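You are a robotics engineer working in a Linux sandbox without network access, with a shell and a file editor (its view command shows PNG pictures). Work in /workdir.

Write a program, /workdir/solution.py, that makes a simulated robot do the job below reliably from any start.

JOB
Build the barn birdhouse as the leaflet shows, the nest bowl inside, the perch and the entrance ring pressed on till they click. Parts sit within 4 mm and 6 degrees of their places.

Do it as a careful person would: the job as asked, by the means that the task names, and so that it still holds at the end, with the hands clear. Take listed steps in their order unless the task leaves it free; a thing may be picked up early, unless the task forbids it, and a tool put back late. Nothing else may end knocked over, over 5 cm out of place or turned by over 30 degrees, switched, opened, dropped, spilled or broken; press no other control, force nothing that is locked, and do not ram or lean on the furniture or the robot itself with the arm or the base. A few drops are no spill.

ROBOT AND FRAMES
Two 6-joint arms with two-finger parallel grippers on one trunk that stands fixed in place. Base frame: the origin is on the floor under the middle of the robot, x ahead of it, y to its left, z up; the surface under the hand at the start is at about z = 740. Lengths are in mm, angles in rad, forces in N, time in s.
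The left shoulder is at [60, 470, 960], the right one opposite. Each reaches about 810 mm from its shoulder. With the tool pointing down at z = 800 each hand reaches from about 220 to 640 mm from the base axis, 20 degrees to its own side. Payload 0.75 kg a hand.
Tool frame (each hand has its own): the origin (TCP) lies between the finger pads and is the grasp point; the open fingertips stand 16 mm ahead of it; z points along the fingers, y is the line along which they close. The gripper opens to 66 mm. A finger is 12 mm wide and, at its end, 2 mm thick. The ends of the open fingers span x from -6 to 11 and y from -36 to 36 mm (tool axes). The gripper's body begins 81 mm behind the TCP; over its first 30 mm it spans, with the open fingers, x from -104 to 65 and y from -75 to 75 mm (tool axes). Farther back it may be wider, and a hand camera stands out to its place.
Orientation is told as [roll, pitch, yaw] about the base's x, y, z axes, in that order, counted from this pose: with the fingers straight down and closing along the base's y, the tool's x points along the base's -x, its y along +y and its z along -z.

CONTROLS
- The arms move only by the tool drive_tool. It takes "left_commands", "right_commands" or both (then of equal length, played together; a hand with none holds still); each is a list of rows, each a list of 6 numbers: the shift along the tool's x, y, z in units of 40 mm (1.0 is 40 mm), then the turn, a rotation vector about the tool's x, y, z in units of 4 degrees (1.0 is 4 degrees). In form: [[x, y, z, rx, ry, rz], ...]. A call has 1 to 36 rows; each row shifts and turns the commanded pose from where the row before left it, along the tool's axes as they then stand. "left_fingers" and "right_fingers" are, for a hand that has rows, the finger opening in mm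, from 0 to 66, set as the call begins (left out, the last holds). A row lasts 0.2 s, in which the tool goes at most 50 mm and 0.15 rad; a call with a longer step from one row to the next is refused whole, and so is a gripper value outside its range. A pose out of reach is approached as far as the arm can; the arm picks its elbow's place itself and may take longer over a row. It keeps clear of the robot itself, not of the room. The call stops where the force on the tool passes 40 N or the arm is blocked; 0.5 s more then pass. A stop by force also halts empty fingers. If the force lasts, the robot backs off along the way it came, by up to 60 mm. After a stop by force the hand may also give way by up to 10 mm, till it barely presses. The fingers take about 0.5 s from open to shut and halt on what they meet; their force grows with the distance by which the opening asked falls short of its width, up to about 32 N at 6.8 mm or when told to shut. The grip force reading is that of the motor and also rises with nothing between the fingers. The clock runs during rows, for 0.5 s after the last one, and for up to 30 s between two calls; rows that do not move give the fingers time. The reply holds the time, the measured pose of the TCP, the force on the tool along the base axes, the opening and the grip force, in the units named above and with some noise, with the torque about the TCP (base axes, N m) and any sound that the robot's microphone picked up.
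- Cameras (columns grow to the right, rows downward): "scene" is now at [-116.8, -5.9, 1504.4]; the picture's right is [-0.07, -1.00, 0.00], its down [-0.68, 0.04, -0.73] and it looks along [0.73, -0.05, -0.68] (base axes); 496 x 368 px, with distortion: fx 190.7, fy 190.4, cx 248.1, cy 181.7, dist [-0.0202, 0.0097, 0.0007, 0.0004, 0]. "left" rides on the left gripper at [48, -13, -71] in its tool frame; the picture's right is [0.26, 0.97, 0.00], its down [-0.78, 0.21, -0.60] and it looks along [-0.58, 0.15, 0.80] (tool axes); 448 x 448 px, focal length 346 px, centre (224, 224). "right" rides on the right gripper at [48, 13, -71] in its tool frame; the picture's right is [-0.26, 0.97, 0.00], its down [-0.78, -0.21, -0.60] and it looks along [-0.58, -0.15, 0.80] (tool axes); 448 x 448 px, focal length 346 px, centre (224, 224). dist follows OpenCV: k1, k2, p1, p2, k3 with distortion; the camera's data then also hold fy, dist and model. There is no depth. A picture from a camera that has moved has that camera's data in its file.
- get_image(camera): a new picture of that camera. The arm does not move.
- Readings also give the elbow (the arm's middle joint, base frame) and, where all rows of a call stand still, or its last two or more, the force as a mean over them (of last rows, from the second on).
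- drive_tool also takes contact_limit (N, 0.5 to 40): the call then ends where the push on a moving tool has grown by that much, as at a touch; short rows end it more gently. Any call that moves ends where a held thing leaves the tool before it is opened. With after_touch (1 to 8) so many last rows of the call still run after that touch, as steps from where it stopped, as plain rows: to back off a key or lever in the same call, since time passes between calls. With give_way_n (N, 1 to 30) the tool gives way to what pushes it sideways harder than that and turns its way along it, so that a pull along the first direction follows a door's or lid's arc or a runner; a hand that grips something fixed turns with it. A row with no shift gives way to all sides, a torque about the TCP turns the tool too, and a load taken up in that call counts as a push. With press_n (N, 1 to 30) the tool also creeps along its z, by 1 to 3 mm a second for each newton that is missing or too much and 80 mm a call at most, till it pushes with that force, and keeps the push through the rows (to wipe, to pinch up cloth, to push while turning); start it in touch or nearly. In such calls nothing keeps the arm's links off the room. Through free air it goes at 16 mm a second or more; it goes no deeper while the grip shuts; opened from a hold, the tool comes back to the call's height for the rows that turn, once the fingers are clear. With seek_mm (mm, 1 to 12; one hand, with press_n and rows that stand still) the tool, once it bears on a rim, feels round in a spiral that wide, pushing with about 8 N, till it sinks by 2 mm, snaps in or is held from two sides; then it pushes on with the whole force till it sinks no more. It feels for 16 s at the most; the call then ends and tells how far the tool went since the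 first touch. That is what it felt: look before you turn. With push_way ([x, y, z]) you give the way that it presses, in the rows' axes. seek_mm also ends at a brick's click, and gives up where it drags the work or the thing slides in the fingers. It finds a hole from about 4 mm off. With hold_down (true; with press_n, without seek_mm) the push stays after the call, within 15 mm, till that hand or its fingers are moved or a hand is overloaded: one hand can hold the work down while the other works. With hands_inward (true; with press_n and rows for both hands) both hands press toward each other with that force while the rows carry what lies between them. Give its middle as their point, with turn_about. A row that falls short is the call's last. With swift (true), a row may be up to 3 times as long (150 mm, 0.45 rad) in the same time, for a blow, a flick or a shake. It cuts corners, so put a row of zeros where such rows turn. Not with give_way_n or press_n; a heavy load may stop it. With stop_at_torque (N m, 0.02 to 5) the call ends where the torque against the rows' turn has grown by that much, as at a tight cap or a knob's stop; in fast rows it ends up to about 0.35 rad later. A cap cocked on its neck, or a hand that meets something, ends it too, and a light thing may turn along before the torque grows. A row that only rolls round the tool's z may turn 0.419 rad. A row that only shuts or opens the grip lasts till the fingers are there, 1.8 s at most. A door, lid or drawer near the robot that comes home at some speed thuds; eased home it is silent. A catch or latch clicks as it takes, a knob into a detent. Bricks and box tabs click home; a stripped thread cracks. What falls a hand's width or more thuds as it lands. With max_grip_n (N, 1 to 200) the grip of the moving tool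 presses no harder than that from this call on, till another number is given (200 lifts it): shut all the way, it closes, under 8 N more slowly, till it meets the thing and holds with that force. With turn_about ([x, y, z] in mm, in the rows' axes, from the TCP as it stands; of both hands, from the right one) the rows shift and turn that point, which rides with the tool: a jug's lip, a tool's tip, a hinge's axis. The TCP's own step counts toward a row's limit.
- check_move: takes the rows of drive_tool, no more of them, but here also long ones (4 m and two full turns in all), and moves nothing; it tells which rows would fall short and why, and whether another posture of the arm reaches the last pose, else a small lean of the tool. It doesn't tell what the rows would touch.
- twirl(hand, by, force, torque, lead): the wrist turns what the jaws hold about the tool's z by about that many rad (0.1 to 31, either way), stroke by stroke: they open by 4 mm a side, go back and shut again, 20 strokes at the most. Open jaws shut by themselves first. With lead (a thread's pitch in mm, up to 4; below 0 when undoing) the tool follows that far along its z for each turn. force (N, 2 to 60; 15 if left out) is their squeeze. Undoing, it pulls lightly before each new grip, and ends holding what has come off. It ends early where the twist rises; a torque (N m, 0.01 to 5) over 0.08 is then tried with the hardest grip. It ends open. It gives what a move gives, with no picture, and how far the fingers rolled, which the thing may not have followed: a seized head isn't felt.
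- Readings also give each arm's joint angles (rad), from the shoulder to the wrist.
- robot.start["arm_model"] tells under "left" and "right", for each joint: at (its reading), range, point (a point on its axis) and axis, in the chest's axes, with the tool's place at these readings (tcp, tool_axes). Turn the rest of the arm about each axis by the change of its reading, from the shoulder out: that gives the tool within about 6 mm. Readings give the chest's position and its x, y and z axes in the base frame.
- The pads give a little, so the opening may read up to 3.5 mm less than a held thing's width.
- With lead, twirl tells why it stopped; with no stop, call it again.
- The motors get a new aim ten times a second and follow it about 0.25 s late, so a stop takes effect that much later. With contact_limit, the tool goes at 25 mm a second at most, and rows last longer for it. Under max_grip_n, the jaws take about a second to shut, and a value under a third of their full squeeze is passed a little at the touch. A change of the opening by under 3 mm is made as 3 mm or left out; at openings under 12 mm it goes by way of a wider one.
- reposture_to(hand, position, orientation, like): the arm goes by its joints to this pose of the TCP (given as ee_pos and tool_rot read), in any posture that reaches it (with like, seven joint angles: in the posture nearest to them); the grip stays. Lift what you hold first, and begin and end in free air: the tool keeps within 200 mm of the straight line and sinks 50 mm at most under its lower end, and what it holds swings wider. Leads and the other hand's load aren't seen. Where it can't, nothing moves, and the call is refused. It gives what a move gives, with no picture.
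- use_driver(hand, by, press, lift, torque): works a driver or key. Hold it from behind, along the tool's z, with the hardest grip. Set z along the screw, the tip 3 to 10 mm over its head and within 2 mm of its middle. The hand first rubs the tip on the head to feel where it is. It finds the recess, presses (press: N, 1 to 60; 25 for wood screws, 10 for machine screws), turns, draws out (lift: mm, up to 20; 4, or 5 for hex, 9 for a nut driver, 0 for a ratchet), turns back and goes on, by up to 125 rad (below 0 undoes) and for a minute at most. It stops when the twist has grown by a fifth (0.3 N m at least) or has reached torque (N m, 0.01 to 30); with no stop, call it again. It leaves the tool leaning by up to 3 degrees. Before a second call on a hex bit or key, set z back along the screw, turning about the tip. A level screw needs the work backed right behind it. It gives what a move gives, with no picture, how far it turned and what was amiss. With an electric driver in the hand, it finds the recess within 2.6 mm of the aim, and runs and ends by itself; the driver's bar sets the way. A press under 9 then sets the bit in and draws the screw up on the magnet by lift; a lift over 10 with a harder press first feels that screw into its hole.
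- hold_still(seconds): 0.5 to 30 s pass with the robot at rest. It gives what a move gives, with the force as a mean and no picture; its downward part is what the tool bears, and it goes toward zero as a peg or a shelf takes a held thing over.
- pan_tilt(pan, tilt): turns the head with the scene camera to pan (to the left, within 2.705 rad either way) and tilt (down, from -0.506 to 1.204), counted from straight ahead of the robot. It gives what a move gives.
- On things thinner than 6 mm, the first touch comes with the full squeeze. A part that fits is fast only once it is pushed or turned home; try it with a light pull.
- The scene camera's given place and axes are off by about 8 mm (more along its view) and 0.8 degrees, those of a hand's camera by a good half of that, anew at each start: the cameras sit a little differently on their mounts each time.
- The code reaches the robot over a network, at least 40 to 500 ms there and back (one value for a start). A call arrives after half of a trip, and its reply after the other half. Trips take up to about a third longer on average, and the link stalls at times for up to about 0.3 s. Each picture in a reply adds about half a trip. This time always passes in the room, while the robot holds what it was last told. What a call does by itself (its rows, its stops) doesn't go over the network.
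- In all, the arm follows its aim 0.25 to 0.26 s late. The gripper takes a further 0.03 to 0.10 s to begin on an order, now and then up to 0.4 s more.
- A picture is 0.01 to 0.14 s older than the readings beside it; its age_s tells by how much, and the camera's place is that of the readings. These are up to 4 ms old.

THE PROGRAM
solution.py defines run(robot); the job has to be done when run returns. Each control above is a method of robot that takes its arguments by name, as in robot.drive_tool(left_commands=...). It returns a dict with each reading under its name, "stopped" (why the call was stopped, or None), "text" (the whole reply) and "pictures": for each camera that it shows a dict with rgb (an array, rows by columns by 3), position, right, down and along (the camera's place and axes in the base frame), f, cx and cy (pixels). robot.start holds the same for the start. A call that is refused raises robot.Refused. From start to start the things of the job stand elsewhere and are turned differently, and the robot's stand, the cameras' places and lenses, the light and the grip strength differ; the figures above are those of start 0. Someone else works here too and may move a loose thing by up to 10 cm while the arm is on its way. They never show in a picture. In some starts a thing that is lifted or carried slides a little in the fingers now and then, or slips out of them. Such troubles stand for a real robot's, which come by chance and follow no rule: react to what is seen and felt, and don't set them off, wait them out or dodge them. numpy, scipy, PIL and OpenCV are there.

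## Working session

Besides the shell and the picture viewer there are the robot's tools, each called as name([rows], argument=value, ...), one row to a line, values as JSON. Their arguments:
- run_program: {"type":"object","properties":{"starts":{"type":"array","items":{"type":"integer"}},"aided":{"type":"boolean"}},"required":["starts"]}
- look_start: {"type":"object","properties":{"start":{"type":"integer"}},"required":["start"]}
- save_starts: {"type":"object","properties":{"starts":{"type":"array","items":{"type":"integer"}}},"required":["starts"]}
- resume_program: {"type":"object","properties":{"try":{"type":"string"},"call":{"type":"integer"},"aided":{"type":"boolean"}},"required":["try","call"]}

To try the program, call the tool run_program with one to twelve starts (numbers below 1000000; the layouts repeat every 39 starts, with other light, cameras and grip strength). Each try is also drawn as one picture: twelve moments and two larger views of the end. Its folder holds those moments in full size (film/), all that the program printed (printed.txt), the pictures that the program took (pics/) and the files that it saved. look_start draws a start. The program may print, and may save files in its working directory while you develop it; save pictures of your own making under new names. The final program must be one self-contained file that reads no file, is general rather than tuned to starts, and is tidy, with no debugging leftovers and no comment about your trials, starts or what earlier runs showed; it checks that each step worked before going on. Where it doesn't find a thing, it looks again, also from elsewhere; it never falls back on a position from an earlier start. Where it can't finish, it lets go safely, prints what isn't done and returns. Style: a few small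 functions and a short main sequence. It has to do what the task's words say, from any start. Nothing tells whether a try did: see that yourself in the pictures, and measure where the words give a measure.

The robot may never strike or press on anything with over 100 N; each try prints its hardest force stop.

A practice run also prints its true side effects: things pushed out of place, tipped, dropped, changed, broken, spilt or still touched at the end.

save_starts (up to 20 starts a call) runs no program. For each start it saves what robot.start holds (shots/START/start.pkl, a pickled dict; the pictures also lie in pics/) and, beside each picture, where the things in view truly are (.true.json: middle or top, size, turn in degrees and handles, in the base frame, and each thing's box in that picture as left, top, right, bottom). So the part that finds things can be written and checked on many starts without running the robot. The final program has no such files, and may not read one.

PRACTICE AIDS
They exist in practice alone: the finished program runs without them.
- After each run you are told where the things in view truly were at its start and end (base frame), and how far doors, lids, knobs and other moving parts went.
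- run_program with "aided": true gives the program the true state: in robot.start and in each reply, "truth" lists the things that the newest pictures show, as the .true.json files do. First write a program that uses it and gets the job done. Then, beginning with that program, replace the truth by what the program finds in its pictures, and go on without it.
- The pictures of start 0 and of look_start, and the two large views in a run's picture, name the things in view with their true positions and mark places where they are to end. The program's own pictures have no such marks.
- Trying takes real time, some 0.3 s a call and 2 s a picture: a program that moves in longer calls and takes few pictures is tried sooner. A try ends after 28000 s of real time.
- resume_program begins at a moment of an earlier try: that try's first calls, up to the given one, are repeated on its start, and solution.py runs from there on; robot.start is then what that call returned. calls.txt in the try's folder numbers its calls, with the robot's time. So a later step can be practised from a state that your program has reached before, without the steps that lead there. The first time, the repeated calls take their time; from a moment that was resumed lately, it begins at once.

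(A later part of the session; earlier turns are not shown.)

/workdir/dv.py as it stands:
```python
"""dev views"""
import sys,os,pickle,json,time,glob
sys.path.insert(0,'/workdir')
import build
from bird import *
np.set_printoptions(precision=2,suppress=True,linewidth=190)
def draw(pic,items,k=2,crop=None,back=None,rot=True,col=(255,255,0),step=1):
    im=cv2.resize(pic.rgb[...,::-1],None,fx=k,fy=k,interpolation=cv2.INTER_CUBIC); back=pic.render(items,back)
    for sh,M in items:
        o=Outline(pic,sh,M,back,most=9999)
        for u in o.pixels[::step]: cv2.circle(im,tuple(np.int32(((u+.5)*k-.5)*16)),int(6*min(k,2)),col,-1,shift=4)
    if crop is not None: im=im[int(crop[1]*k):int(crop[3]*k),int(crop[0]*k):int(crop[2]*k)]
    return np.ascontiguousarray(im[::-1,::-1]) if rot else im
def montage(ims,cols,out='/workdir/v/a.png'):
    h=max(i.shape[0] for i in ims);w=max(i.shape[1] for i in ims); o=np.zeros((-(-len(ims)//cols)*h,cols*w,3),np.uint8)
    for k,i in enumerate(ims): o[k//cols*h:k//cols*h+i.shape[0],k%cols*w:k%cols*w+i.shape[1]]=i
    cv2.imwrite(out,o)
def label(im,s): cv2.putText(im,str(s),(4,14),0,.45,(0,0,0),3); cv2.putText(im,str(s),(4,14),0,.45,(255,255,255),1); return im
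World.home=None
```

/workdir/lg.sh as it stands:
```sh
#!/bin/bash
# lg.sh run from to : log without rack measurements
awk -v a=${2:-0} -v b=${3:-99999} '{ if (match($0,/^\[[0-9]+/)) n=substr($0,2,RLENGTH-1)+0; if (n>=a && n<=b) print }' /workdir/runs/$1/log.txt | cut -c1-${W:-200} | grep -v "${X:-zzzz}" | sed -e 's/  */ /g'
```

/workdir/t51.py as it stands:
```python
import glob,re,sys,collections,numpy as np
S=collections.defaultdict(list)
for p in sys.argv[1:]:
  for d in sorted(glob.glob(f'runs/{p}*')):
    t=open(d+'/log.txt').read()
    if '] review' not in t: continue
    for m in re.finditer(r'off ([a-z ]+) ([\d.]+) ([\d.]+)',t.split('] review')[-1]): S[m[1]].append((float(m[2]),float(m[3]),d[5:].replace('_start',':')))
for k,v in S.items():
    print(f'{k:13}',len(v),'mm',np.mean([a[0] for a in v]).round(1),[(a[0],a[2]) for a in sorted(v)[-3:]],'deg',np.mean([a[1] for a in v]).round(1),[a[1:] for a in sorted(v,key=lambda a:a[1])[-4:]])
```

run_program(starts=[366,397,398,399,400,401,402,403,404,405,406,407])

```text
start 366: the program ran to its end; ended at 1508 s after 786 calls; force stops 0; side effects: none; picture: runs/057_start366/film.png
truly, at the start (base frame, mm): birdhouse floor middle [521.0, -92.0, 759.0], turned -94.0 degrees; nest bowl middle [390.0, -230.0, 763.0], turned -90.0 degrees; front gable middle [625.0, 110.0, 820.0], turned -90.0 degrees; flower gable middle [630.0, 255.0, 820.0], turned -90.0 degrees; window wall middle [530.0, 252.0, 804.0], turned -90.0 degrees; roof panel middle [630.0, -325.0, 783.0], turned -174.0 degrees; window wall middle [530.0, 108.0, 804.0], turned -90.0 degrees; roof panel middle [560.0, -325.0, 783.0], turned -174.0 degrees; ridge beam middle [382.0, 73.0, 765.0], turned 124.0 degrees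; wooden cupola middle [420.0, 346.0, 761.0], turned 55.0 degrees; cupola roof middle [377.0, 182.0, 758.0], turned -96.0 degrees; rooster vane middle [475.0, -272.0, 772.0], turned -90.0 degrees; entrance ring middle [379.0, -299.0, 752.0], turned -166.0 degrees; wooden perch middle [588.0, -441.0, 752.0], turned -139.0 degrees; birdhouse project board middle [500.0, -70.0, 749.0], turned -90.0 degrees
truly, at the end (base frame, mm): birdhouse floor middle [371.0, -2.0, 759.0], turned -1.0 degrees; front gable middle [371.0, -51.0, 833.0], turned -1.0 degrees; flower gable middle [372.0, 62.0, 833.0], turned -1.0 degrees; roof panel middle [328.0, 9.0, 890.0], turned 179.0 degrees; window wall middle [318.0, 8.0, 817.0], turned -91.0 degrees; roof panel middle [415.0, 7.0, 890.0], turned -1.0 degrees; ridge beam middle [372.0, 8.0, 910.0], turned 179.0 degrees; wooden cupola middle [372.0, 8.0, 936.0], turned 90.0 degrees; cupola roof middle [372.0, 8.0, 958.0], turned 1.0 degrees; rooster vane middle [373.0, 8.0, 984.0], turned 1.0 degrees
perch: the perch is not where it was
cupola: the cupola is not where it was
ALL DONE []

start 397: the program ran to its end; ended at 1471 s after 735 calls; force stops 0; side effects: none; picture: runs/057_start397/film.png
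truly, at the start (base frame, mm): birdhouse floor middle [470.0, -20.0, 759.0], turned -90.0 degrees; nest bowl middle [637.0, -71.0, 763.0], turned -101.0 degrees; front gable middle [625.0, 160.0, 820.0], turned -90.0 degrees; flower gable middle [630.0, 305.0, 820.0], turned -90.0 degrees; window wall middle [530.0, 302.0, 804.0], turned -90.0 degrees; roof panel middle [630.0, -275.0, 783.0], turned -158.0 degrees; window wall middle [530.0, 158.0, 804.0], turned -90.0 degrees; roof panel middle [560.0, -275.0, 783.0], turned -158.0 degrees; ridge beam middle [390.0, 183.0, 765.0], turned -44.0 degrees; wooden cupola middle [370.0, 372.0, 763.0], turned -118.0 degrees; cupola roof middle [333.0, 20.0, 758.0], turned 124.0 degrees; rooster vane middle [475.0, -221.0, 772.0], turned -90.0 degrees; entrance ring middle [333.0, -154.0, 752.0], turned -150.0 degrees; wooden perch middle [577.0, -386.0, 752.0], turned 162.0 degrees; birdhouse project board middle [500.0, -20.0, 749.0], turned -90.0 degrees
truly, at the end (base frame, mm): birdhouse floor middle [403.0, 3.0, 759.0], turned 1.0 degrees; front gable middle [404.0, -46.0, 833.0], turned 1.0 degrees; flower gable middle [403.0, 67.0, 833.0], turned 1.0 degrees; roof panel middle [360.0, 13.0, 890.0], turned -179.0 degrees; window wall middle [349.0, 13.0, 817.0], turned -89.0 degrees; roof panel middle [446.0, 13.0, 890.0], turned 1.0 degrees; ridge beam middle [404.0, 12.0, 910.0], turned 1.0 degrees; wooden cupola middle [404.0, 11.0, 936.0], turned 1.0 degrees; cupola roof middle [404.0, 12.0, 958.0], turned -179.0 degrees; rooster vane middle [405.0, 12.0, 984.0], turned 1.0 degrees
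ALL DONE []

start 398: the program ran to its end; ended at 1159 s after 609 calls; force stops 0; side effects: none; picture: runs/057_start398/film.png
truly, at the start (base frame, mm): birdhouse floor middle [488.0, -46.0, 759.0], turned 104.0 degrees; nest bowl middle [392.0, -187.0, 763.0], turned -90.0 degrees; front gable middle [627.0, 153.0, 820.0], turned -90.0 degrees; flower gable middle [632.0, 298.0, 820.0], turned -90.0 degrees; window wall middle [532.0, 295.0, 804.0], turned -90.0 degrees; roof panel middle [632.0, -282.0, 783.0], turned -168.0 degrees; window wall middle [532.0, 151.0, 804.0], turned -90.0 degrees; roof panel middle [562.0, -282.0, 783.0], turned -168.0 degrees; ridge beam middle [402.0, 210.0, 765.0], turned 115.0 degrees; wooden cupola middle [484.0, 347.0, 763.0], turned 93.0 degrees; cupola roof middle [352.0, 100.0, 758.0], turned 144.0 degrees; rooster vane middle [477.0, -228.0, 772.0], turned -90.0 degrees; entrance ring middle [375.0, -295.0, 752.0], turned -22.0 degrees; wooden perch middle [434.0, -407.0, 752.0], turned -74.0 degrees; birdhouse project board middle [502.0, -27.0, 749.0], turned -90.0 degrees
truly, at the end (base frame, mm): birdhouse floor middle [404.0, -1.0, 759.0], turned 0.0 degrees; front gable middle [405.0, -50.0, 833.0], turned 0.0 degrees; flower gable middle [404.0, 63.0, 833.0], turned 0.0 degrees; roof panel middle [361.0, 8.0, 890.0], turned -180.0 degrees; window wall middle [350.0, 8.0, 817.0], turned -90.0 degrees; roof panel middle [447.0, 8.0, 890.0], turned 0.0 degrees; ridge beam middle [404.0, 10.0, 910.0], turned -179.0 degrees; wooden cupola middle [404.0, 10.0, 936.0], turned -90.0 degrees; cupola roof middle [405.0, 10.0, 958.0], turned 1.0 degrees; rooster vane middle [406.0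, 10.0, 984.0], turned 1.0 degrees
ALL DONE []

start 399: the program ran to its end; ended at 1424 s after 760 calls; force stops 0; side effects: none; picture: runs/057_start399/film.png
truly, at the start (base frame, mm): birdhouse floor middle [422.0, -124.0, 759.0], turned -55.0 degrees; nest bowl middle [603.0, -155.0, 763.0], turned -115.0 degrees; front gable middle [625.0, 60.0, 820.0], turned -90.0 degrees; flower gable middle [630.0, 205.0, 820.0], turned -90.0 degrees; window wall middle [530.0, 202.0, 804.0], turned -90.0 degrees; roof panel middle [630.0, -375.0, 783.0], turned -59.0 degrees; window wall middle [530.0, 58.0, 804.0], turned -90.0 degrees; roof panel middle [560.0, -375.0, 783.0], turned -59.0 degrees; ridge beam middle [440.0, 130.0, 765.0], turned 0.0 degrees; wooden cupola middle [426.0, 320.0, 757.0], turned 20.0 degrees; cupola roof middle [323.0, 68.0, 757.0], turned -36.0 degrees; rooster vane middle [475.0, -322.0, 772.0], turned -90.0 degrees; entrance ring middle [354.0, -351.0, 752.0], turned -24.0 degrees; wooden perch middle [432.0, -483.0, 752.0], turned -105.0 degrees; birdhouse project board middle [500.0, -120.0, 749.0], turned -90.0 degrees
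truly, at the end (base frame, mm): birdhouse floor middle [371.0, 4.0, 759.0], turned 0.0 degrees; front gable middle [371.0, -44.0, 833.0], turned 0.0 degrees; flower gable middle [371.0, 68.0, 833.0], turned 0.0 degrees; roof panel middle [328.0, 14.0, 890.0], turned -180.0 degrees; window wall middle [317.0, 14.0, 817.0], turned -90.0 degrees; roof panel middle [414.0, 14.0, 890.0], turned 0.0 degrees; ridge beam middle [371.0, 13.0, 910.0], turned 0.0 degrees; wooden cupola middle [371.0, 14.0, 936.0], turned 179.0 degrees; cupola roof middle [371.0, 14.0, 958.0], turned 0.0 degrees; rooster vane middle [372.0, 14.0, 984.0], turned 0.0 degrees
floor: the floor is not where it was
ALL DONE []

start 400: the program ran to its end; ended at 1255 s after 626 calls; force stops 0; side effects: none; picture: runs/057_start400/film.png
truly, at the start (base frame, mm): birdhouse floor middle [470.0, -20.0, 759.0], turned -90.0 degrees; nest bowl middle [390.0, -180.0, 763.0], turned -90.0 degrees; front gable middle [625.0, 160.0, 820.0], turned -90.0 degrees; flower gable middle [630.0, 305.0, 820.0], turned -90.0 degrees; window wall middle [530.0, 302.0, 804.0], turned -90.0 degrees; roof panel middle [630.0, -275.0, 783.0], turned -157.0 degrees; window wall middle [530.0, 158.0, 804.0], turned -90.0 degrees; roof panel middle [560.0, -275.0, 783.0], turned -157.0 degrees; ridge beam middle [440.0, 230.0, 765.0], turned 0.0 degrees; wooden cupola middle [493.0, 348.0, 763.0], turned 42.0 degrees; cupola roof middle [340.0, 351.0, 758.0], turned 70.0 degrees; rooster vane middle [475.0, -222.0, 772.0], turned -90.0 degrees; entrance ring middle [331.0, -261.0, 752.0], turned -116.0 degrees; wooden perch middle [509.0, -316.0, 752.0], turned -136.0 degrees; birdhouse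 project board middle [500.0, -20.0, 749.0], turned -90.0 degrees
truly, at the end (base frame, mm): birdhouse floor middle [403.0, -3.0, 759.0], turned -1.0 degrees; front gable middle [402.0, -52.0, 833.0], turned -1.0 degrees; flower gable middle [403.0, 61.0, 833.0], turned -1.0 degrees; roof panel middle [359.0, 7.0, 890.0], turned 179.0 degrees; window wall middle [349.0, 7.0, 817.0], turned -91.0 degrees; roof panel middle [446.0, 6.0, 890.0], turned -1.0 degrees; ridge beam middle [403.0, 7.0, 910.0], turned 0.0 degrees; wooden cupola middle [403.0, 6.0, 936.0], turned -90.0 degrees; cupola roof middle [403.0, 6.0, 958.0], turned 180.0 degrees; rooster vane middle [405.0, 6.0, 984.0], turned 0.0 degrees
ALL DONE []

start 401: the program ran to its end; ended at 1479 s after 638 calls; force stops 0; side effects: none; picture: runs/057_start401/film.png
truly, at the start (base frame, mm): birdhouse floor middle [417.0, 81.0, 759.0], turned 90.0 degrees; nest bowl middle [627.0, -89.0, 763.0], turned 69.0 degrees; front gable middle [625.0, 210.0, 820.0], turned -90.0 degrees; flower gable middle [630.0, 355.0, 820.0], turned -90.0 degrees; window wall middle [530.0, 352.0, 804.0], turned -90.0 degrees; roof panel middle [630.0, -225.0, 783.0], turned -60.0 degrees; window wall middle [530.0, 208.0, 804.0], turned -90.0 degrees; roof panel middle [560.0, -225.0, 783.0], turned -60.0 degrees; ridge beam middle [353.0, 256.0, 765.0], turned -143.0 degrees; wooden cupola middle [505.0, 455.0, 757.0], turned -122.0 degrees; cupola roof middle [485.0, 289.0, 758.0], turned 114.0 degrees; rooster vane middle [475.0, -172.0, 772.0], turned -90.0 degrees; entrance ring middle [341.0, -259.0, 752.0], turned 107.0 degrees; wooden perch middle [511.0, -276.0, 752.0], turned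 -113.0 degrees; birdhouse project board middle [500.0, 30.0, 749.0], turned -90.0 degrees
truly, at the end (base frame, mm): birdhouse floor middle [388.0, -1.0, 759.0], turned 2.0 degrees; front gable middle [390.0, -50.0, 833.0], turned 2.0 degrees; flower gable middle [386.0, 63.0, 833.0], turned 2.0 degrees; roof panel middle [344.0, 7.0, 890.0], turned -178.0 degrees; window wall middle [334.0, 7.0, 817.0], turned -88.0 degrees; roof panel middle [431.0, 10.0, 890.0], turned 2.0 degrees; ridge beam middle [388.0, 9.0, 910.0], turned -178.0 degrees; wooden cupola middle [388.0, 10.0, 936.0], turned -88.0 degrees; cupola roof middle [388.0, 10.0, 958.0], turned 2.0 degrees; rooster vane middle [389.0, 10.0, 984.0], turned 3.0 degrees
ALL DONE []

start 402: the program ran to its end; ended at 1612 s after 781 calls; force stops 0; side effects: none; picture: runs/057_start402/film.png
truly, at the start (base frame, mm): birdhouse floor middle [530.0, -36.0, 759.0], turned -167.0 degrees; nest bowl middle [389.0, 55.0, 763.0], turned -97.0 degrees; front gable middle [622.0, 159.0, 820.0], turned -90.0 degrees; flower gable middle [626.0, 304.0, 820.0], turned -90.0 degrees; window wall middle [526.0, 301.0, 804.0], turned -90.0 degrees; roof panel middle [628.0, -276.0, 783.0], turned -173.0 degrees; window wall middle [526.0, 157.0, 804.0], turned -90.0 degrees; roof panel middle [558.0, -276.0, 783.0], turned -173.0 degrees; ridge beam middle [434.0, 177.0, 765.0], turned -123.0 degrees; wooden cupola middle [356.0, 362.0, 763.0], turned -103.0 degrees; cupola roof middle [365.0, -81.0, 758.0], turned -47.0 degrees; rooster vane middle [473.0, -223.0, 772.0], turned -90.0 degrees; entrance ring middle [357.0, -300.0, 752.0], turned -161.0 degrees; birdhouse project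 board middle [497.0, -21.0, 749.0], turned -90.0 degrees
truly, at the end (base frame, mm): birdhouse floor middle [401.0, -2.0, 759.0], turned 0.0 degrees; front gable middle [401.0, -51.0, 833.0], turned 0.0 degrees; flower gable middle [402.0, 62.0, 833.0], turned 0.0 degrees; roof panel middle [358.0, 8.0, 890.0], turned 180.0 degrees; window wall middle [347.0, 9.0, 817.0], turned -90.0 degrees; roof panel middle [444.0, 8.0, 890.0], turned 0.0 degrees; ridge beam middle [401.0, 9.0, 910.0], turned 180.0 degrees; wooden cupola middle [401.0, 9.0, 936.0], turned 0.0 degrees; cupola roof middle [401.0, 9.0, 958.0], turned 0.0 degrees; rooster vane middle [402.0, 9.0, 984.0], turned 0.0 degrees
ALL DONE []

start 403: the program ran to its end; ended at 1284 s after 605 calls; force stops 0; side effects: none; picture: runs/057_start403/film.png
truly, at the start (base frame, mm): birdhouse floor middle [383.0, -141.0, 759.0], turned -1.0 degrees; nest bowl middle [578.0, -151.0, 763.0], turned -31.0 degrees; front gable middle [575.0, 60.0, 820.0], turned -90.0 degrees; flower gable middle [580.0, 205.0, 820.0], turned -90.0 degrees; window wall middle [480.0, 202.0, 804.0], turned -90.0 degrees; roof panel middle [580.0, -375.0, 783.0], turned -102.0 degrees; window wall middle [480.0, 58.0, 804.0], turned -90.0 degrees; roof panel middle [510.0, -375.0, 783.0], turned -102.0 degrees; ridge beam middle [391.0, 84.0, 765.0], turned 0.0 degrees; wooden cupola middle [340.0, 273.0, 763.0], turned -111.0 degrees; cupola roof middle [299.0, 106.0, 758.0], turned -141.0 degrees; rooster vane middle [425.0, -322.0, 772.0], turned -90.0 degrees; entrance ring middle [314.0, -294.0, 752.0], turned 77.0 degrees; wooden perch middle [448.0, -415.0, 752.0], turned 70.0 degrees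; birdhouse project board middle [450.0, -120.0, 749.0], turned -90.0 degrees
truly, at the end (base frame, mm): birdhouse floor middle [355.0, 6.0, 759.0], turned 0.0 degrees; front gable middle [355.0, -43.0, 833.0], turned 0.0 degrees; flower gable middle [355.0, 70.0, 833.0], turned 0.0 degrees; roof panel middle [312.0, 16.0, 890.0], turned -180.0 degrees; window wall middle [301.0, 16.0, 817.0], turned -90.0 degrees; roof panel middle [398.0, 16.0, 890.0], turned 0.0 degrees; ridge beam middle [355.0, 16.0, 910.0], turned 0.0 degrees; wooden cupola middle [355.0, 17.0, 936.0], turned 1.0 degrees; cupola roof middle [355.0, 17.0, 958.0], turned -179.0 degrees; rooster vane middle [357.0, 17.0, 984.0], turned 1.0 degrees
ALL DONE []

start 404: the program ran to its end; ended at 1554 s after 700 calls; force stops 0; side effects: none; picture: runs/057_start404/film.png
truly, at the start (base frame, mm): birdhouse floor middle [597.0, -29.0, 759.0], turned 178.0 degrees; nest bowl middle [392.0, -149.0, 763.0], turned 136.0 degrees; front gable middle [625.0, 210.0, 820.0], turned -90.0 degrees; flower gable middle [630.0, 355.0, 820.0], turned -90.0 degrees; window wall middle [530.0, 352.0, 804.0], turned -90.0 degrees; roof panel middle [630.0, -225.0, 783.0], turned -180.0 degrees; window wall middle [530.0, 208.0, 804.0], turned -90.0 degrees; roof panel middle [560.0, -225.0, 783.0], turned -180.0 degrees; ridge beam middle [297.0, 290.0, 747.0], turned 176.0 degrees; wooden cupola middle [386.0, 373.0, 763.0], turned -104.0 degrees; rooster vane middle [475.0, -172.0, 772.0], turned -90.0 degrees; entrance ring middle [361.0, -303.0, 752.0], turned 1.0 degrees; wooden perch middle [459.0, -316.0, 752.0], turned 2.0 degrees; birdhouse project board middle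 [500.0, 30.0, 749.0], turned -90.0 degrees
truly, at the end (base frame, mm): birdhouse floor middle [402.0, -3.0, 759.0], turned 0.0 degrees; front gable middle [402.0, -52.0, 833.0], turned 0.0 degrees; flower gable middle [402.0, 61.0, 833.0], turned 0.0 degrees; roof panel middle [359.0, 6.0, 890.0], turned -180.0 degrees; window wall middle [348.0, 6.0, 817.0], turned -90.0 degrees; roof panel middle [446.0, 7.0, 890.0], turned 0.0 degrees; ridge beam middle [403.0, 6.0, 910.0], turned 0.0 degrees; wooden cupola middle [403.0, 6.0, 936.0], turned 0.0 degrees; cupola roof middle [403.0, 6.0, 958.0], turned 0.0 degrees; rooster vane middle [405.0, 6.0, 984.0], turned 0.0 degrees
ALL DONE []

start 405: the program ran to its end; ended at 1664 s after 874 calls; force stops 0; side effects: none; picture: runs/057_start405/film.png
truly, at the start (base frame, mm): birdhouse floor middle [521.0, -92.0, 759.0], turned -94.0 degrees; nest bowl middle [390.0, -230.0, 763.0], turned -90.0 degrees; front gable middle [625.0, 110.0, 820.0], turned -90.0 degrees; flower gable middle [630.0, 255.0, 820.0], turned -90.0 degrees; window wall middle [530.0, 252.0, 804.0], turned -90.0 degrees; roof panel middle [630.0, -325.0, 783.0], turned -174.0 degrees; window wall middle [530.0, 108.0, 804.0], turned -90.0 degrees; roof panel middle [560.0, -325.0, 783.0], turned -174.0 degrees; ridge beam middle [382.0, 73.0, 765.0], turned 124.0 degrees; wooden cupola middle [420.0, 346.0, 761.0], turned 55.0 degrees; cupola roof middle [377.0, 182.0, 758.0], turned -96.0 degrees; rooster vane middle [475.0, -272.0, 772.0], turned -90.0 degrees; entrance ring middle [379.0, -299.0, 752.0], turned -166.0 degrees; birdhouse project board middle [500.0, -70.0, 749.0], turned -90.0 degrees
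truly, at the end (base frame, mm): birdhouse floor middle [373.0, -1.0, 759.0], turned -1.0 degrees; front gable middle [372.0, -50.0, 833.0], turned -1.0 degrees; flower gable middle [374.0, 63.0, 833.0], turned -1.0 degrees; roof panel middle [330.0, 10.0, 890.0], turned 179.0 degrees; window wall middle [319.0, 10.0, 817.0], turned -91.0 degrees; roof panel middle [416.0, 8.0, 890.0], turned -1.0 degrees; ridge beam middle [373.0, 8.0, 910.0], turned 179.0 degrees; wooden cupola middle [374.0, 8.0, 936.0], turned 89.0 degrees; cupola roof middle [374.0, 8.0, 958.0], turned 0.0 degrees; rooster vane middle [375.0, 8.0, 984.0], turned 0.0 degrees
second panel: the second panel sticks
cupola: the cupola is not where it was
ALL DONE []

start 406: the program ran to its end; ended at 1769 s after 919 calls; force stops 0; side effects: none; picture: runs/057_start406/film.png
truly, at the start (base frame, mm): birdhouse floor middle [420.0, -20.0, 759.0], turned -90.0 degrees; nest bowl middle [585.0, 37.0, 763.0], turned -97.0 degrees; front gable middle [575.0, 160.0, 820.0], turned -90.0 degrees; flower gable middle [580.0, 305.0, 820.0], turned -90.0 degrees; window wall middle [480.0, 302.0, 804.0], turned -90.0 degrees; roof panel middle [580.0, -275.0, 783.0], turned -161.0 degrees; window wall middle [480.0, 158.0, 804.0], turned -90.0 degrees; roof panel middle [510.0, -275.0, 783.0], turned -161.0 degrees; ridge beam middle [446.0, 162.0, 765.0], turned -174.0 degrees; wooden cupola middle [312.0, 325.0, 763.0], turned 14.0 degrees; cupola roof middle [303.0, 222.0, 758.0], turned -147.0 degrees; rooster vane middle [425.0, -221.0, 772.0], turned -90.0 degrees; entrance ring middle [353.0, -296.0, 752.0], turned 144.0 degrees; wooden perch middle [341.0, -385.0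, 752.0], turned -173.0 degrees; birdhouse project board middle [450.0, -20.0, 749.0], turned -90.0 degrees
truly, at the end (base frame, mm): birdhouse floor middle [357.0, 6.0, 759.0], turned 0.0 degrees; front gable middle [357.0, -43.0, 833.0], turned 0.0 degrees; flower gable middle [358.0, 70.0, 833.0], turned 0.0 degrees; roof panel middle [314.0, 16.0, 890.0], turned 180.0 degrees; window wall middle [304.0, 16.0, 817.0], turned -90.0 degrees; roof panel middle [401.0, 16.0, 890.0], turned 0.0 degrees; ridge beam middle [357.0, 17.0, 910.0], turned 180.0 degrees; wooden cupola middle [358.0, 17.0, 936.0], turned 90.0 degrees; cupola roof middle [358.0, 18.0, 958.0], turned -1.0 degrees; rooster vane middle [360.0, 18.0, 984.0], turned -1.0 degrees
bowl: the bowl is not where it was
bowl: the bowl sticks
bowl: the bowl is not where it was
bowl: the bowl is not where it was
first panel: the first panel does not go in
first panel: the first panel does not go in
first panel: the right arm can't go straight there
first panel: the right arm does not reach that far
ALL DONE []

start 407: the program ran to its end; ended at 1380 s after 681 calls; force stops 0; side effects: none; picture: runs/057_start407/film.png
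truly, at the start (base frame, mm): birdhouse floor middle [492.0, -18.0, 759.0], turned 70.0 degrees; nest bowl middle [340.0, -130.0, 763.0], turned -90.0 degrees; front gable middle [575.0, 210.0, 820.0], turned -90.0 degrees; flower gable middle [580.0, 355.0, 820.0], turned -90.0 degrees; window wall middle [480.0, 352.0, 804.0], turned -90.0 degrees; roof panel middle [580.0, -225.0, 783.0], turned -178.0 degrees; window wall middle [480.0, 208.0, 804.0], turned -90.0 degrees; roof panel middle [510.0, -225.0, 783.0], turned -178.0 degrees; ridge beam middle [390.0, 280.0, 765.0], turned 0.0 degrees; wooden cupola middle [353.0, 335.0, 763.0], turned -90.0 degrees; cupola roof middle [302.0, 40.0, 758.0], turned 58.0 degrees; rooster vane middle [425.0, -172.0, 772.0], turned -90.0 degrees; entrance ring middle [306.0, -239.0, 752.0], turned 41.0 degrees; wooden perch middle [469.0, -359.0, 752.0], turned 45.0 degrees; birdhouse project board middle [450.0, 30.0, 749.0], turned -90.0 degrees; birdhouse leaflet middle [765.0, 10.0, 873.0], turned -87.0 degrees
truly, at the end (base frame, mm): birdhouse floor middle [354.0, 6.0, 759.0], turned 0.0 degrees; front gable middle [355.0, -43.0, 833.0], turned 0.0 degrees; flower gable middle [354.0, 71.0, 833.0], turned 0.0 degrees; roof panel middle [311.0, 16.0, 890.0], turned -179.0 degrees; window wall middle [300.0, 16.0, 817.0], turned -90.0 degrees; roof panel middle [398.0, 17.0, 890.0], turned 1.0 degrees; ridge beam middle [354.0, 17.0, 910.0], turned -179.0 degrees; wooden cupola middle [355.0, 18.0, 936.0], turned 0.0 degrees; cupola roof middle [355.0, 18.0, 958.0], turned 0.0 degrees; rooster vane middle [357.0, 18.0, 984.0], turned 1.0 degrees
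ALL DONE []
```

```bash
cd /workdir && python t51.py 057 | tail -5; ./lg.sh 057_start406 0 2000 | grep -n "TROUBLE\|checkpoint" | cut -c1-100; ./lg.sh 057_start406 0 230 | grep -i "bowl\|slide\|TROUBLE\|hover" | grep -v "score bowl 0$" | cut -c1-120 | tail -60
```

```text
first panel   12 mm 0.9 [(1.1, '057:401'), (1.2, '057:398'), (1.5, '057:399')] deg 0.4 [(0.5, '057:399'), (0.5, '057:405'), (0.6, '057:406'), (0.6, '057:407')]
second panel  12 mm 1.3 [(1.4, '057:401'), (1.5, '057:400'), (1.5, '057:404')] deg 0.3 [(0.4, '057:405'), (0.4, '057:406'), (0.4, '057:407'), (0.5, '057:404')]
cupola        12 mm 1.3 [(1.6, '057:407'), (1.8, '057:398'), (1.9, '057:406')] deg 0.6 [(0.6, '057:405'), (0.7, '057:407'), (0.9, '057:403'), (1.2, '057:399')]
hat           12 mm 0.9 [(1.1, '057:407'), (1.4, '057:406'), (1.4, '057:397')] deg 0.9 [(1.1, '057:405'), (1.2, '057:366'), (1.2, '057:397'), (1.5, '057:402')]
vane          12 mm 1.6 [(2.1, '057:406'), (2.1, '057:402'), (2.1, '057:404')] deg 1.4 [(1.5, '057:402'), (1.5, '057:404'), (1.6, '057:366'), (1.8, '057:403')]
80:[37 136s] == checkpoint survey
97:[60 190s] == checkpoint floor
109:[72 212s] TROUBLE the bowl is not where it was
131:[88 242s] TROUBLE the bowl sticks
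155:[120 325s] TROUBLE the bowl is not where it was
166:[129 343s] TROUBLE the bowl is not where it was
206:[156 396s] == checkpoint bowl
251:[189 445s] == checkpoint far wall
301:[222 496s] == checkpoint near wall
440:[282 593s] == checkpoint flower gable
584:[348 701s] == checkpoint front gable
662:[395 804s] == checkpoint perch
744:[432 874s] == checkpoint ring
857:[484 979s] == checkpoint beam
1113:[571 1113s] TROUBLE the first panel does not go in
1217:[618 1203s] TROUBLE the first panel does not go in
1248:[651 1279s] TROUBLE the right arm can't go straight there
1258:[667 1325s] TROUBLE the right arm does not reach that far
1356:[703 1389s] == checkpoint first panel
1588:[770 1490s] == checkpoint second panel
1739:[811 1557s] == checkpoint cupola
2048:[873 1659s] == checkpoint hat
2198:[912 1741s] == checkpoint vane
[32 121s] r bowl: ok q0.55 f0.60 n200 s0.8 d0.2/0.1
[60 190s] plan bowl right 1.2 z [ 0.71 0.41 -0.57]
[62 197s] r bowl: ok q0.46 f0.55 n140 s2.5 d1.3/0.3
[64 198s] r bowl: ok q0.45 f0.46 n141 s2.3 d1.2/0.2
[68 205s] gripped bowl 51.4 [ 0.56 -0.56 0.53 0.27 0.29 -0.08]
[70 207s] r bowl: ok q0.40 f0.57 n127 s1.2 d2.0/2.2
[70 207s] in hand bowl 51.4 [-1.86 0.49 0.37 -1.8 -1.07 -0.85]
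[72 212s] r bowl: NO q0.30 f0.46 n125 s0.4 d0.1/0.1
[72 212s] TROUBLE the bowl is not where it was
[75 223s] l bowl: ok q0.51 f0.57 n127 s1.3 d1.4/2.3
[77 225s] r bowl: ok q0.34 f0.41 n111 s2.8 d3.3/2.0
[79 229s] hover [ 1.12 -0.15 7.29 0.4 0.01 0.28] -7.4
[80 229s] r bowl: ok q0.31 f0.34 n109 s0.8 d0.3/1.5
[83 234s] hover [-0.05 0.21 3.03 0.49 -0.1 0.15] -3.2
[84 236s] slide [ 0.47 0.26 -2.45 1.21 0.75 0.48] 1.9
[85 236s] r bowl: ok q0.34 f0.42 n108 s0.2 d0.1/0.3
[86 239s] slide [ 1.52 1.01 -4.19 0.46 -0.87 -0.72] 3.8
[87 239s] r bowl: ok q0.36 f0.58 n127 s4.9 d4.3/2.9
[88 242s] TROUBLE the bowl sticks
[92 256s] r bowl: ok q0.41 f0.62 n134 s1.1 d0.6/0.2
[99 268s] r bowl: ok q0.48 f0.57 n133 s0.6 d0.5/1.2
[102 281s] plan bowl right 1.0 z [ 0.41 0.71 -0.57]
[105 294s] r bowl: ok q0.36 f0.59 n135 s1.5 d0.5/0.2
[107 296s] r bowl: ok q0.35 f0.60 n140 s1.4 d0.5/0.7
[111 302s] gripped bowl 51.1 [-2.29 0.92 0.28 -0.71 -0.06 0.16]
[113 305s] r bowl: ok q0.34 f0.58 n126 s1.2 d2.5/1.2
[113 305s] in hand bowl 51.1 [ 0.25 0.51 0.41 0.87 -0.68 0.28]
[116 318s] r bowl: ok q0.32 f0.50 n125 s0.6 d0.2/1.1
[118 323s] hover [-0.18 1.26 6.57 0.94 0.38 0.87] -7.0
[119 323s] r bowl: NO q0.27 f0.36 n126 s0.5 d0.2/0.7
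[120 325s] TROUBLE the bowl is not where it was
[123 335s] l bowl: ok q0.66 f0.69 n73 s2.3 d4.1/2.8
[125 337s] r bowl: ok q0.30 f0.50 n106 s1.6 d1.1/2.4
[127 341s] hover [0.08 0.6 6.56 0.8 0.47 0.52] -6.9
[128 341s] r bowl: NO q0.29 f0.33 n118 s0.4 d0.1/0.2
[129 343s] TROUBLE the bowl is not where it was
[132 356s] l bowl: ok q0.77 f0.63 n133 s2.7 d3.5/4.5
[134 357s] r bowl: ok q0.32 f0.44 n136 s1.6 d0.7/0.9
[136 361s] hover [-0.37 0.8 6.78 1.14 0.83 0.52] -7.4
[137 361s] r bowl: ok q0.36 f0.32 n134 s1.8 d2.2/1.5
[145 374s] hover [-0.05 0.75 2.55 0.56 0.4 0.41] -2.8
[146 376s] slide [-1.63 1.29 -0.95 1.28 0.42 1.03] 0.5
[147 376s] r bowl: ok q0.34 f0.36 n119 s2.2 d1.9/3.8
[148 382s] slide [ 0.15 -1.03 -5.4 -0.9 -3.52 0.49] 4.1
[149 382s] r bowl: ok q0.37 f0.37 n115 s0.5 d0.5/0.9
[150 385s] slide [ 0.02 1.09 -12.36 0.11 -3.12 0.81] 11.4
[151 385s] r bowl: ok q0.38 f0.39 n109 s0.4 d0.2/0.6
[152 392s] slide [ 0.4 0.25 -12.84 -0.42 -2.63 1.02] 11.9
[153 392s] r bowl: ok q0.38 f0.42 n102 s0.9 d0.9/1.8
[156 396s] r bowl: ok q0.51 f0.57 n117 s0.6 d0.7/0.2
[156 396s] off bowl 1.7 0.7
[156 396s] == checkpoint bowl
[173 429s] hover [-0.34 0.83 5.19 0.05 -0.43 0.3 ] -5.2
[179 436s] hover [-0.12 -0.18 2. -0.33 -0.62 0.09] -2.2
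[180 438s] slide [ 0.64 0.16 -3.27 -0.43 -1.35 0.43] 3.0
[183 441s] slide [ 0.68 -0.06 -11.76 -0.16 -0.01 0.04] 11.7
[206 479s] hover [ 0.33 -0.09 6.02 -0.37 -0.86 0.19] -6.2
[212 486s] hover [-0.03 -0.28 1.79 -0.22 -0.79 0.1 ] -1.9
[213 488s] slide [-0.12 -0.25 -1.96 -0.59 -1.48 0.34] 1.6
[216 491s] slide [ 0.76 -0.11 -12.01 -0.16 -0.39 -0.06] 11.9
```

```bash
cd /workdir && python lk.py 057_start406 107@bowl 72@bowl 119@bowl 128@bowl 149@bowl 128@bowl! c=3; ./lg.sh 057_start406 484 703 | grep  "slide\|TROUBLE\|hover\|nudge\|splay\|touching\|hampered\|set down\|in hand" | cut -c1-120
```

```text
[496 1002s] in hand first panel 6.9 [-1.45 -0.32 2.97 -0.55 -1.27 -0.78]
[502 1017s] hover [-0.73 0.34 6.59 -0.05 -0. 0.28] -6.6
[502 1017s] hampered? 0.9 6.0 0.27
[512 1031s] hover [-0.02 -0.37 1.4 -0.36 0.48 -0.25] -1.7
[513 1033s] slide [-0.02 -0.14 -0.18 0.02 1.67 -0.22] -0.0
[523 1045s] hover [ 0.07 0.44 0.9 -0.5 0.92 -0.16] -1.4
[524 1047s] slide [-0.13 0.14 1.32 0.09 1.58 -0.31] -1.6
[537 1064s] hover [-0.41 0.22 2.31 -0.19 0.29 0.11] -2.5
[538 1066s] slide [ 0.74 0.21 0.44 -0.09 1.31 -0.4 ] -0.7
[546 1074s] hover [-0.4 -0.86 2.31 -0.42 0.51 0.11] -2.7
[547 1076s] slide [-0.43 -0.26 -1.01 -0.42 1.34 -0.22] 0.5
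[550 1083s] slide [-0.43 0.73 0.85 0.47 -0.06 -0.16] -1.2
[563 1099s] hover [-1.23 0.95 3.52 -0.07 0.41 0.24] -3.6
[564 1101s] slide [ 0.08 0.2 0.25 -0.45 1.3 -0.11] -0.8
[567 1108s] slide [ 0.58 0.22 1.41 0.64 -0.37 -0.28] -2.0
[571 1113s] TROUBLE the first panel does not go in
[573 1125s] touching 12.0
[584 1150s] nudge left [ 0.24 -1.12 -1.09] [ 0.23 -1.33 -0.94]
[585 1152s] nudge right [ 2.32 -0.65 -2.1 ] [ 1.26 -0.35 -1.28]
[593 1170s] hover [ 0.12 -0.15 5.93 -0.54 0.76 -0.27] -6.5
[593 1170s] hampered? 0.4 2.1 0.24
[600 1179s] hover [ 0.45 0.1 1.44 -0.21 0.02 -0.12] -1.6
[601 1181s] slide [ 0.48 -0.81 0.74 0.26 1.01 -0.21] -1.1
[613 1196s] hover [ 0.11 -0.02 0.7 -0.51 0.59 -0.3 ] -1.2
[614 1198s] slide [ 0.16 0.23 0.3 -0.27 1.24 -0.44] -0.7
[618 1203s] TROUBLE the first panel does not go in
[634 1240s] touching 12.0
[644 1263s] nudge left [-0.37 2.96 -1.99] [ 0.53 2.36 -1.22]
[645 1265s] nudge right [13.76 -4.07 1.72] [ 6.63 -5.68 0.27]
[651 1279s] TROUBLE the right arm can't go straight there
[653 1293s] touching 12.0
[664 1319s] nudge left [ 0.27 -1.33 -0.25] [ 0.5 -1.16 -0.29]
[665 1321s] nudge right [ 0.98 -0.25 -1.39] [ 0.48 -0.23 -1.24]
[667 1325s] TROUBLE the right arm does not reach that far
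[686 1370s] hover [-0.62 0.49 7.08 -0.08 -0.12 0.2 ] -7.2
[686 1370s] hampered? 3.6 4.9 0.24
[693 1378s] hover [-0.49 -0.15 0.75 -0.31 0.49 0.06] -1.1
[694 1380s] slide [ 0.47 -0.28 -2.61 -0.34 1.48 -0.46] 2.2
[697 1384s] slide [ 0.36 0.14 -10.54 0.15 -0.09 -0.16] 10.4
[703 1389s] splay False
```

View /workdir/v/a.png

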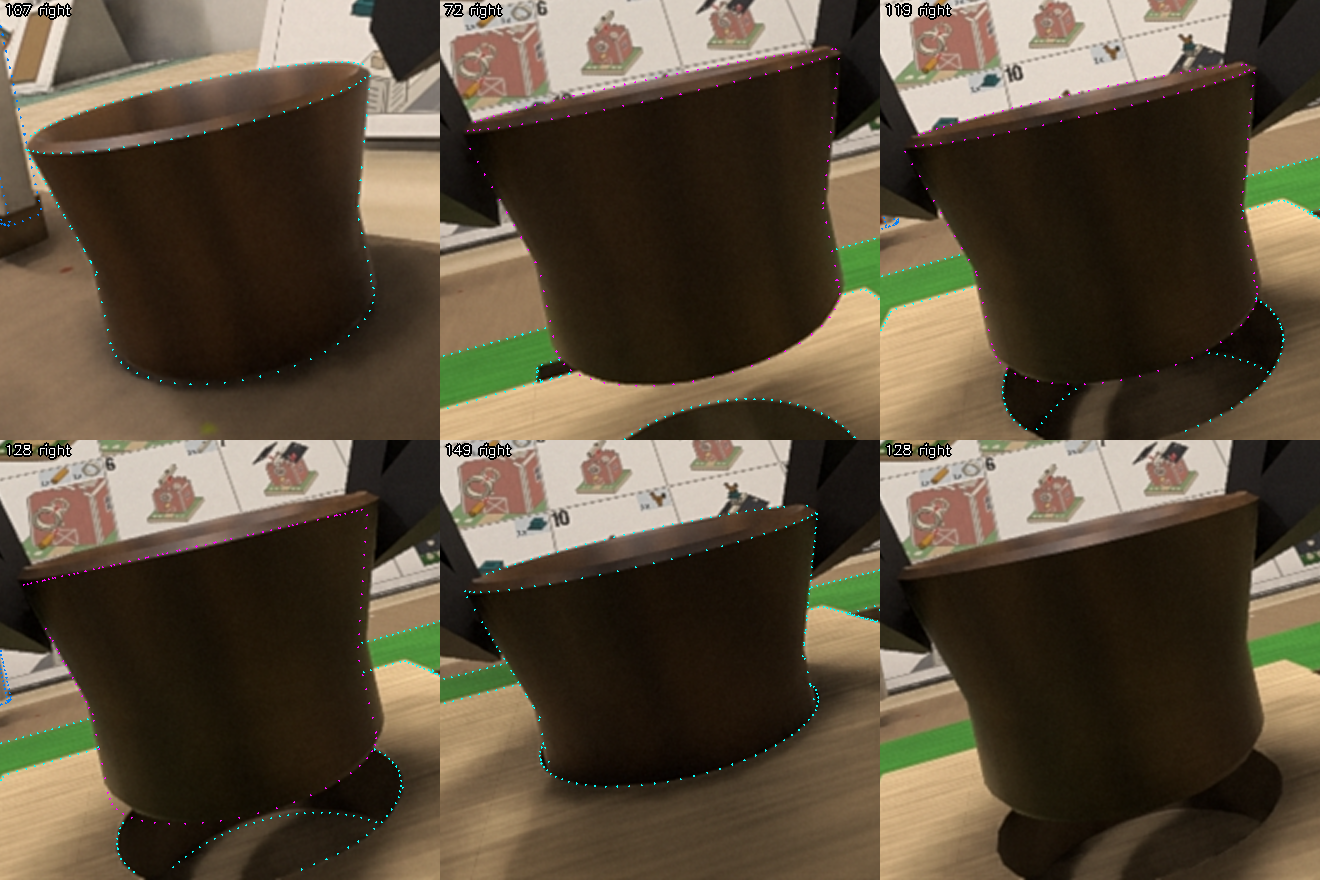

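```bash
cd /workdir && ./lg.sh 057_start406 618 686 | cut -c1-150 | grep -v "wall:\|perch:\|ring:"; awk '$1>=634 && $1<=652' runs/057_start406/moves.txt | cut -c1-150; python lk.py 057_start406 614! 615 616 640 c=2 2>&1 | tail -1; ls runs/057_start406/look_06[3-6]*
```

```text
[618 1203s] TROUBLE the first panel does not go in
[621 1215s] r first panel: ok q0.63 f0.65 n183 s0.8 d0.4/0.1
[623 1218s] settle 1 [ 2.5 -0.71 0.11 0.14 -0.85 0.03] 4.2
[624 1220s] settle 1 [ 0.8 -0.1 -0.14 0.04 -0.63 0.04] 4.1
[626 1223s] r first panel: ok q0.70 f0.65 n142 s1.7 d6.2/3.4
[629 1228s] settle 1 [ 1.5 -0.71 0.43 0.48 -0.81 0.19] 8.6
[630 1229s] settle 1 [-1.33 0.4 -1.06 0.4 -0.3 -0.11] 8.9
[633 1233s] r first panel: ok q0.72 f0.65 n185 s0.6 d1.7/0.9
[634 1240s] touching 12.0
[636 1244s] l floor: ok q0.76 f0.84 n152 s3.2 d0.6/0.1
[636 1244s] l flower gable: ok q0.51 f0.73 n277 s3.7 d0.2/0.6
[638 1248s] settle 1 [-0.52 -0.46 -0.05 -0.21 0.15 -0.22] -0.6
[642 1259s] settle 1 [ 1.88 -0.72 -0.39 0.26 -0.31 -0.3 ] -5.6
[643 1260s] settle 1 [ 0.61 0.67 -0.28 0.51 0.2 -0.31] -6.1
[644 1263s] nudge left [-0.37 2.96 -1.99] [ 0.53 2.36 -1.22]
[645 1265s] nudge right [13.76 -4.07 1.72] [ 6.63 -5.68 0.27]
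[650 1279s] l floor: NO q0.05 f0.02 n67 s0.6 d0.4/0.1
[650 1279s] l flower gable: NO q0.12 f0.06 n91 s2.0 d0.9/2.4
[650 1279s] l front gable: ok q0.44 f0.34 n131 s0.8 d0.3/0.4
[650 1279s] l beam: NO q0.05 f0.12 n353 s1.3 d0.6/1.1
[650 1279s] l first panel: ok q0.69 f0.90 n349 s3.1 d16.9/11.8 x1
[651 1279s] r floor: NO q0.00 f0.00 n0 s0.0 d0.0/0.0
[651 1279s] r flower gable: ok q0.40 f0.16 n20 s1.8 d0.7/2.2
[651 1279s] r front gable: ok q0.54 f0.68 n105 s0.8 d0.2/0.2
[651 1279s] r first panel: ok q0.73 f0.75 n134 s1.7 d0.4/0.1
[651 1279s] sight [-16.28 -8.01 22.72 -0.92 1.58 11.2 ] 0
[651 1279s] TROUBLE the right arm can't go straight there
[653 1293s] touching 12.0
[655 1298s] l floor: ok q0.84 f0.83 n149 s1.7 d0.6/0.1
[655 1298s] l flower gable: ok q0.57 f0.70 n318 s2.5 d0.1/0.8
[657 1302s] settle 1 [ 0.04 -0.44 -0.32 0.09 -0.01 -0.05] 1.5
[661 1313s] settle 1 [-0.27 1.11 -0.63 0.07 -0.14 -0.03] 5.8
[662 1315s] settle 1 [ 1.8 -0.79 0.28 -0.65 -0.48 0.05] 4.2
[663 1316s] settle 1 [ 1.19 -0.15 -0.48 -0.45 -0.27 -0. ] 5.6
[664 1319s] nudge left [ 0.27 -1.33 -0.25] [ 0.5 -1.16 -0.29]
[665 1321s] nudge right [ 0.98 -0.25 -1.39] [ 0.48 -0.23 -1.24]
[667 1325s] TROUBLE the right arm does not reach that far
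[670 1338s] r first panel: ok q0.58 f0.77 n129 s0.8 d0.4/0.5
[672 1341s] settle 1 [ 1.86 0.27 0.62 0.48 -0.55 0.24] 3.1
[674 1344s] r first panel: ok q0.75 f0.67 n101 s1.8 d6.6/3.4
[677 1350s] settle 1 [ 0.39 0.65 -0.1 0.36 -0.63 0.18] 5.9
[680 1354s] r first panel: ok q0.66 f0.62 n186 s0.5 d1.1/0.5
[683 1366s] l floor: NO q0.23 f0.08 n54 s0.7 d0.3/0.2
[683 1366s] l flower gable: ok q0.52 f0.55 n160 s2.1 d1.5/0.9
[683 1366s] l front gable: ok q0.45 f0.36 n148 s1.2 d0.6/0.7
[683 1366s] l beam: NO q0.19 f0.51 n356 s3.3 d1.5/2.4
[683 1366s] l first panel: ok q0.86 f0.92 n184 s3.2 d4.7/0.9
[684 1366s] r floor: NO q0.00 f0.00 n0 s0.0 d0.0/0.0
[684 1366s] r flower gable: ok q0.55 f0.22 n22 s1.1 d0.6/0.1
[684 1366s] r front gable: ok q0.54 f0.75 n81 s2.3 d0.8/0.6
[684 1366s] r first panel: ok q0.80 f0.71 n180 s2.7 d0.5/0.1
[684 1366s] sight [-2.94 -2.68 23.26 -0.32 0.68 0.64] 0
[686 1370s] settle 0 [-0.62 0.49 1.08 -0.08 -0.12 0.2 ] -1.3
[686 1370s] hover [-0.62 0.49 7.08 -0.08 -0.12 0.2 ] -7.2
[686 1370s] hampered? 3.6 4.9 0.24
634 1239.6 drive_tool right 28 [ 247.9 -417.  1067.5] F [5. 0. 3.] w 6.9 q [0.196, -0.489, 1.951, 0.077, 1.477, -0.051]
635 1244.4 drive_tool left 20 [324.1 131.2 872.1] F [-5.  4.  3.] w 0.0 q [-0.443, 0.775, 1.892, -1.626, 1.317, 0.534]
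637 1246.5 drive_tool left 5 [324.3 102.1 872.7] F [-5.  4.  4.] w 0.0 q [-0.515, 0.792, 1.84, -1.685, 1.276, 0.501]
638 1248.2 drive_tool left 5 [324.7 101.7 873.2] F [-2.  2.  1.] w 0.0 q [-0.516, 0.793, 1.837, -1.684, 1.277, 0.505]
639 1255.4 drive_tool right 31 [ 402.6 -244.4  894.4] F [-3. -1. -0.] w 6.9 q [0.224, 0.558, 2.282, 2.249, 1.179, -0.854]
641 1257.2 drive_tool right 5 [ 404.4 -216.6  894.2] F [-5. -3.  2.] w 6.9 q [0.337, 0.56, 2.255, 2.371, 1.122, -0.861]
642 1258.8 drive_tool right 5 [ 405.6 -217.4  894.6] F [-3. -3. -2.] w 6.9 q [0.335, 0.56, 2.254, 2.375, 1.122, -0.862]
643 1260.4 drive_tool right 5 [ 405.7 -218.1  892.9] F [-3. -3. -2.] w 6.9 q [0.337, 0.56, 2.257, 2.382, 1.113, -0.866]
644 1262.8 drive_tool left 9 [325.   95.1 872.5] F [-6. 13.  6.] w 0.0 q [-0.53, 0.802, 1.818, -1.69, 1.271, 0.483]
645 1265.3 drive_tool right 9 [ 413.  -216.1  893.4] F [ -2. -12.   4.] w 6.9 q [0.355, 0.57, 2.245, 2.441, 1.113, -0.877]
646 1267.1 drive_tool left 6 [323.1 131.9 870.3] F [ 5. -3. -6.] w 0.0 q [-0.442, 0.78, 1.892, -1.624, 1.32, 0.534]
647 1269.1 drive_tool right 7 [ 406.  -247.4  894.8] F [ 4.  2. -5.] w 6.9 q [0.223, 0.553, 2.286, 2.273, 1.17, -0.867]
648 1273.7 drive_tool right 19 [424.6 -76.6 939.5] F [-4. -4.  2.] w 6.8 q [0.704, 0.564, 1.915, 2.65, 0.743, -0.775]
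649 1279.4 drive_tool left 24 [ 422.4   58.  1022. ] F [-8.  7. -2.] w 65.9 q [-0.638, 0.657, 0.997, -0.653, 1.248, -1.837]
652 1285.8 drive_tool left 19 [ 246.3  421.3 1055.9] F [ 6. -2.  2.] w 65.9 q [-0.238, -0.482, 1.981, -0.017, 1.466, -0.004]
IndexError: list index out of range
runs/057_start406/look_0633.pkl
runs/057_start406/look_0636.pkl
runs/057_start406/look_0640.pkl
runs/057_start406/look_0650.pkl
runs/057_start406/look_0651.pkl
runs/057_start406/look_0655.pkl
runs/057_start406/look_0659.pkl
```

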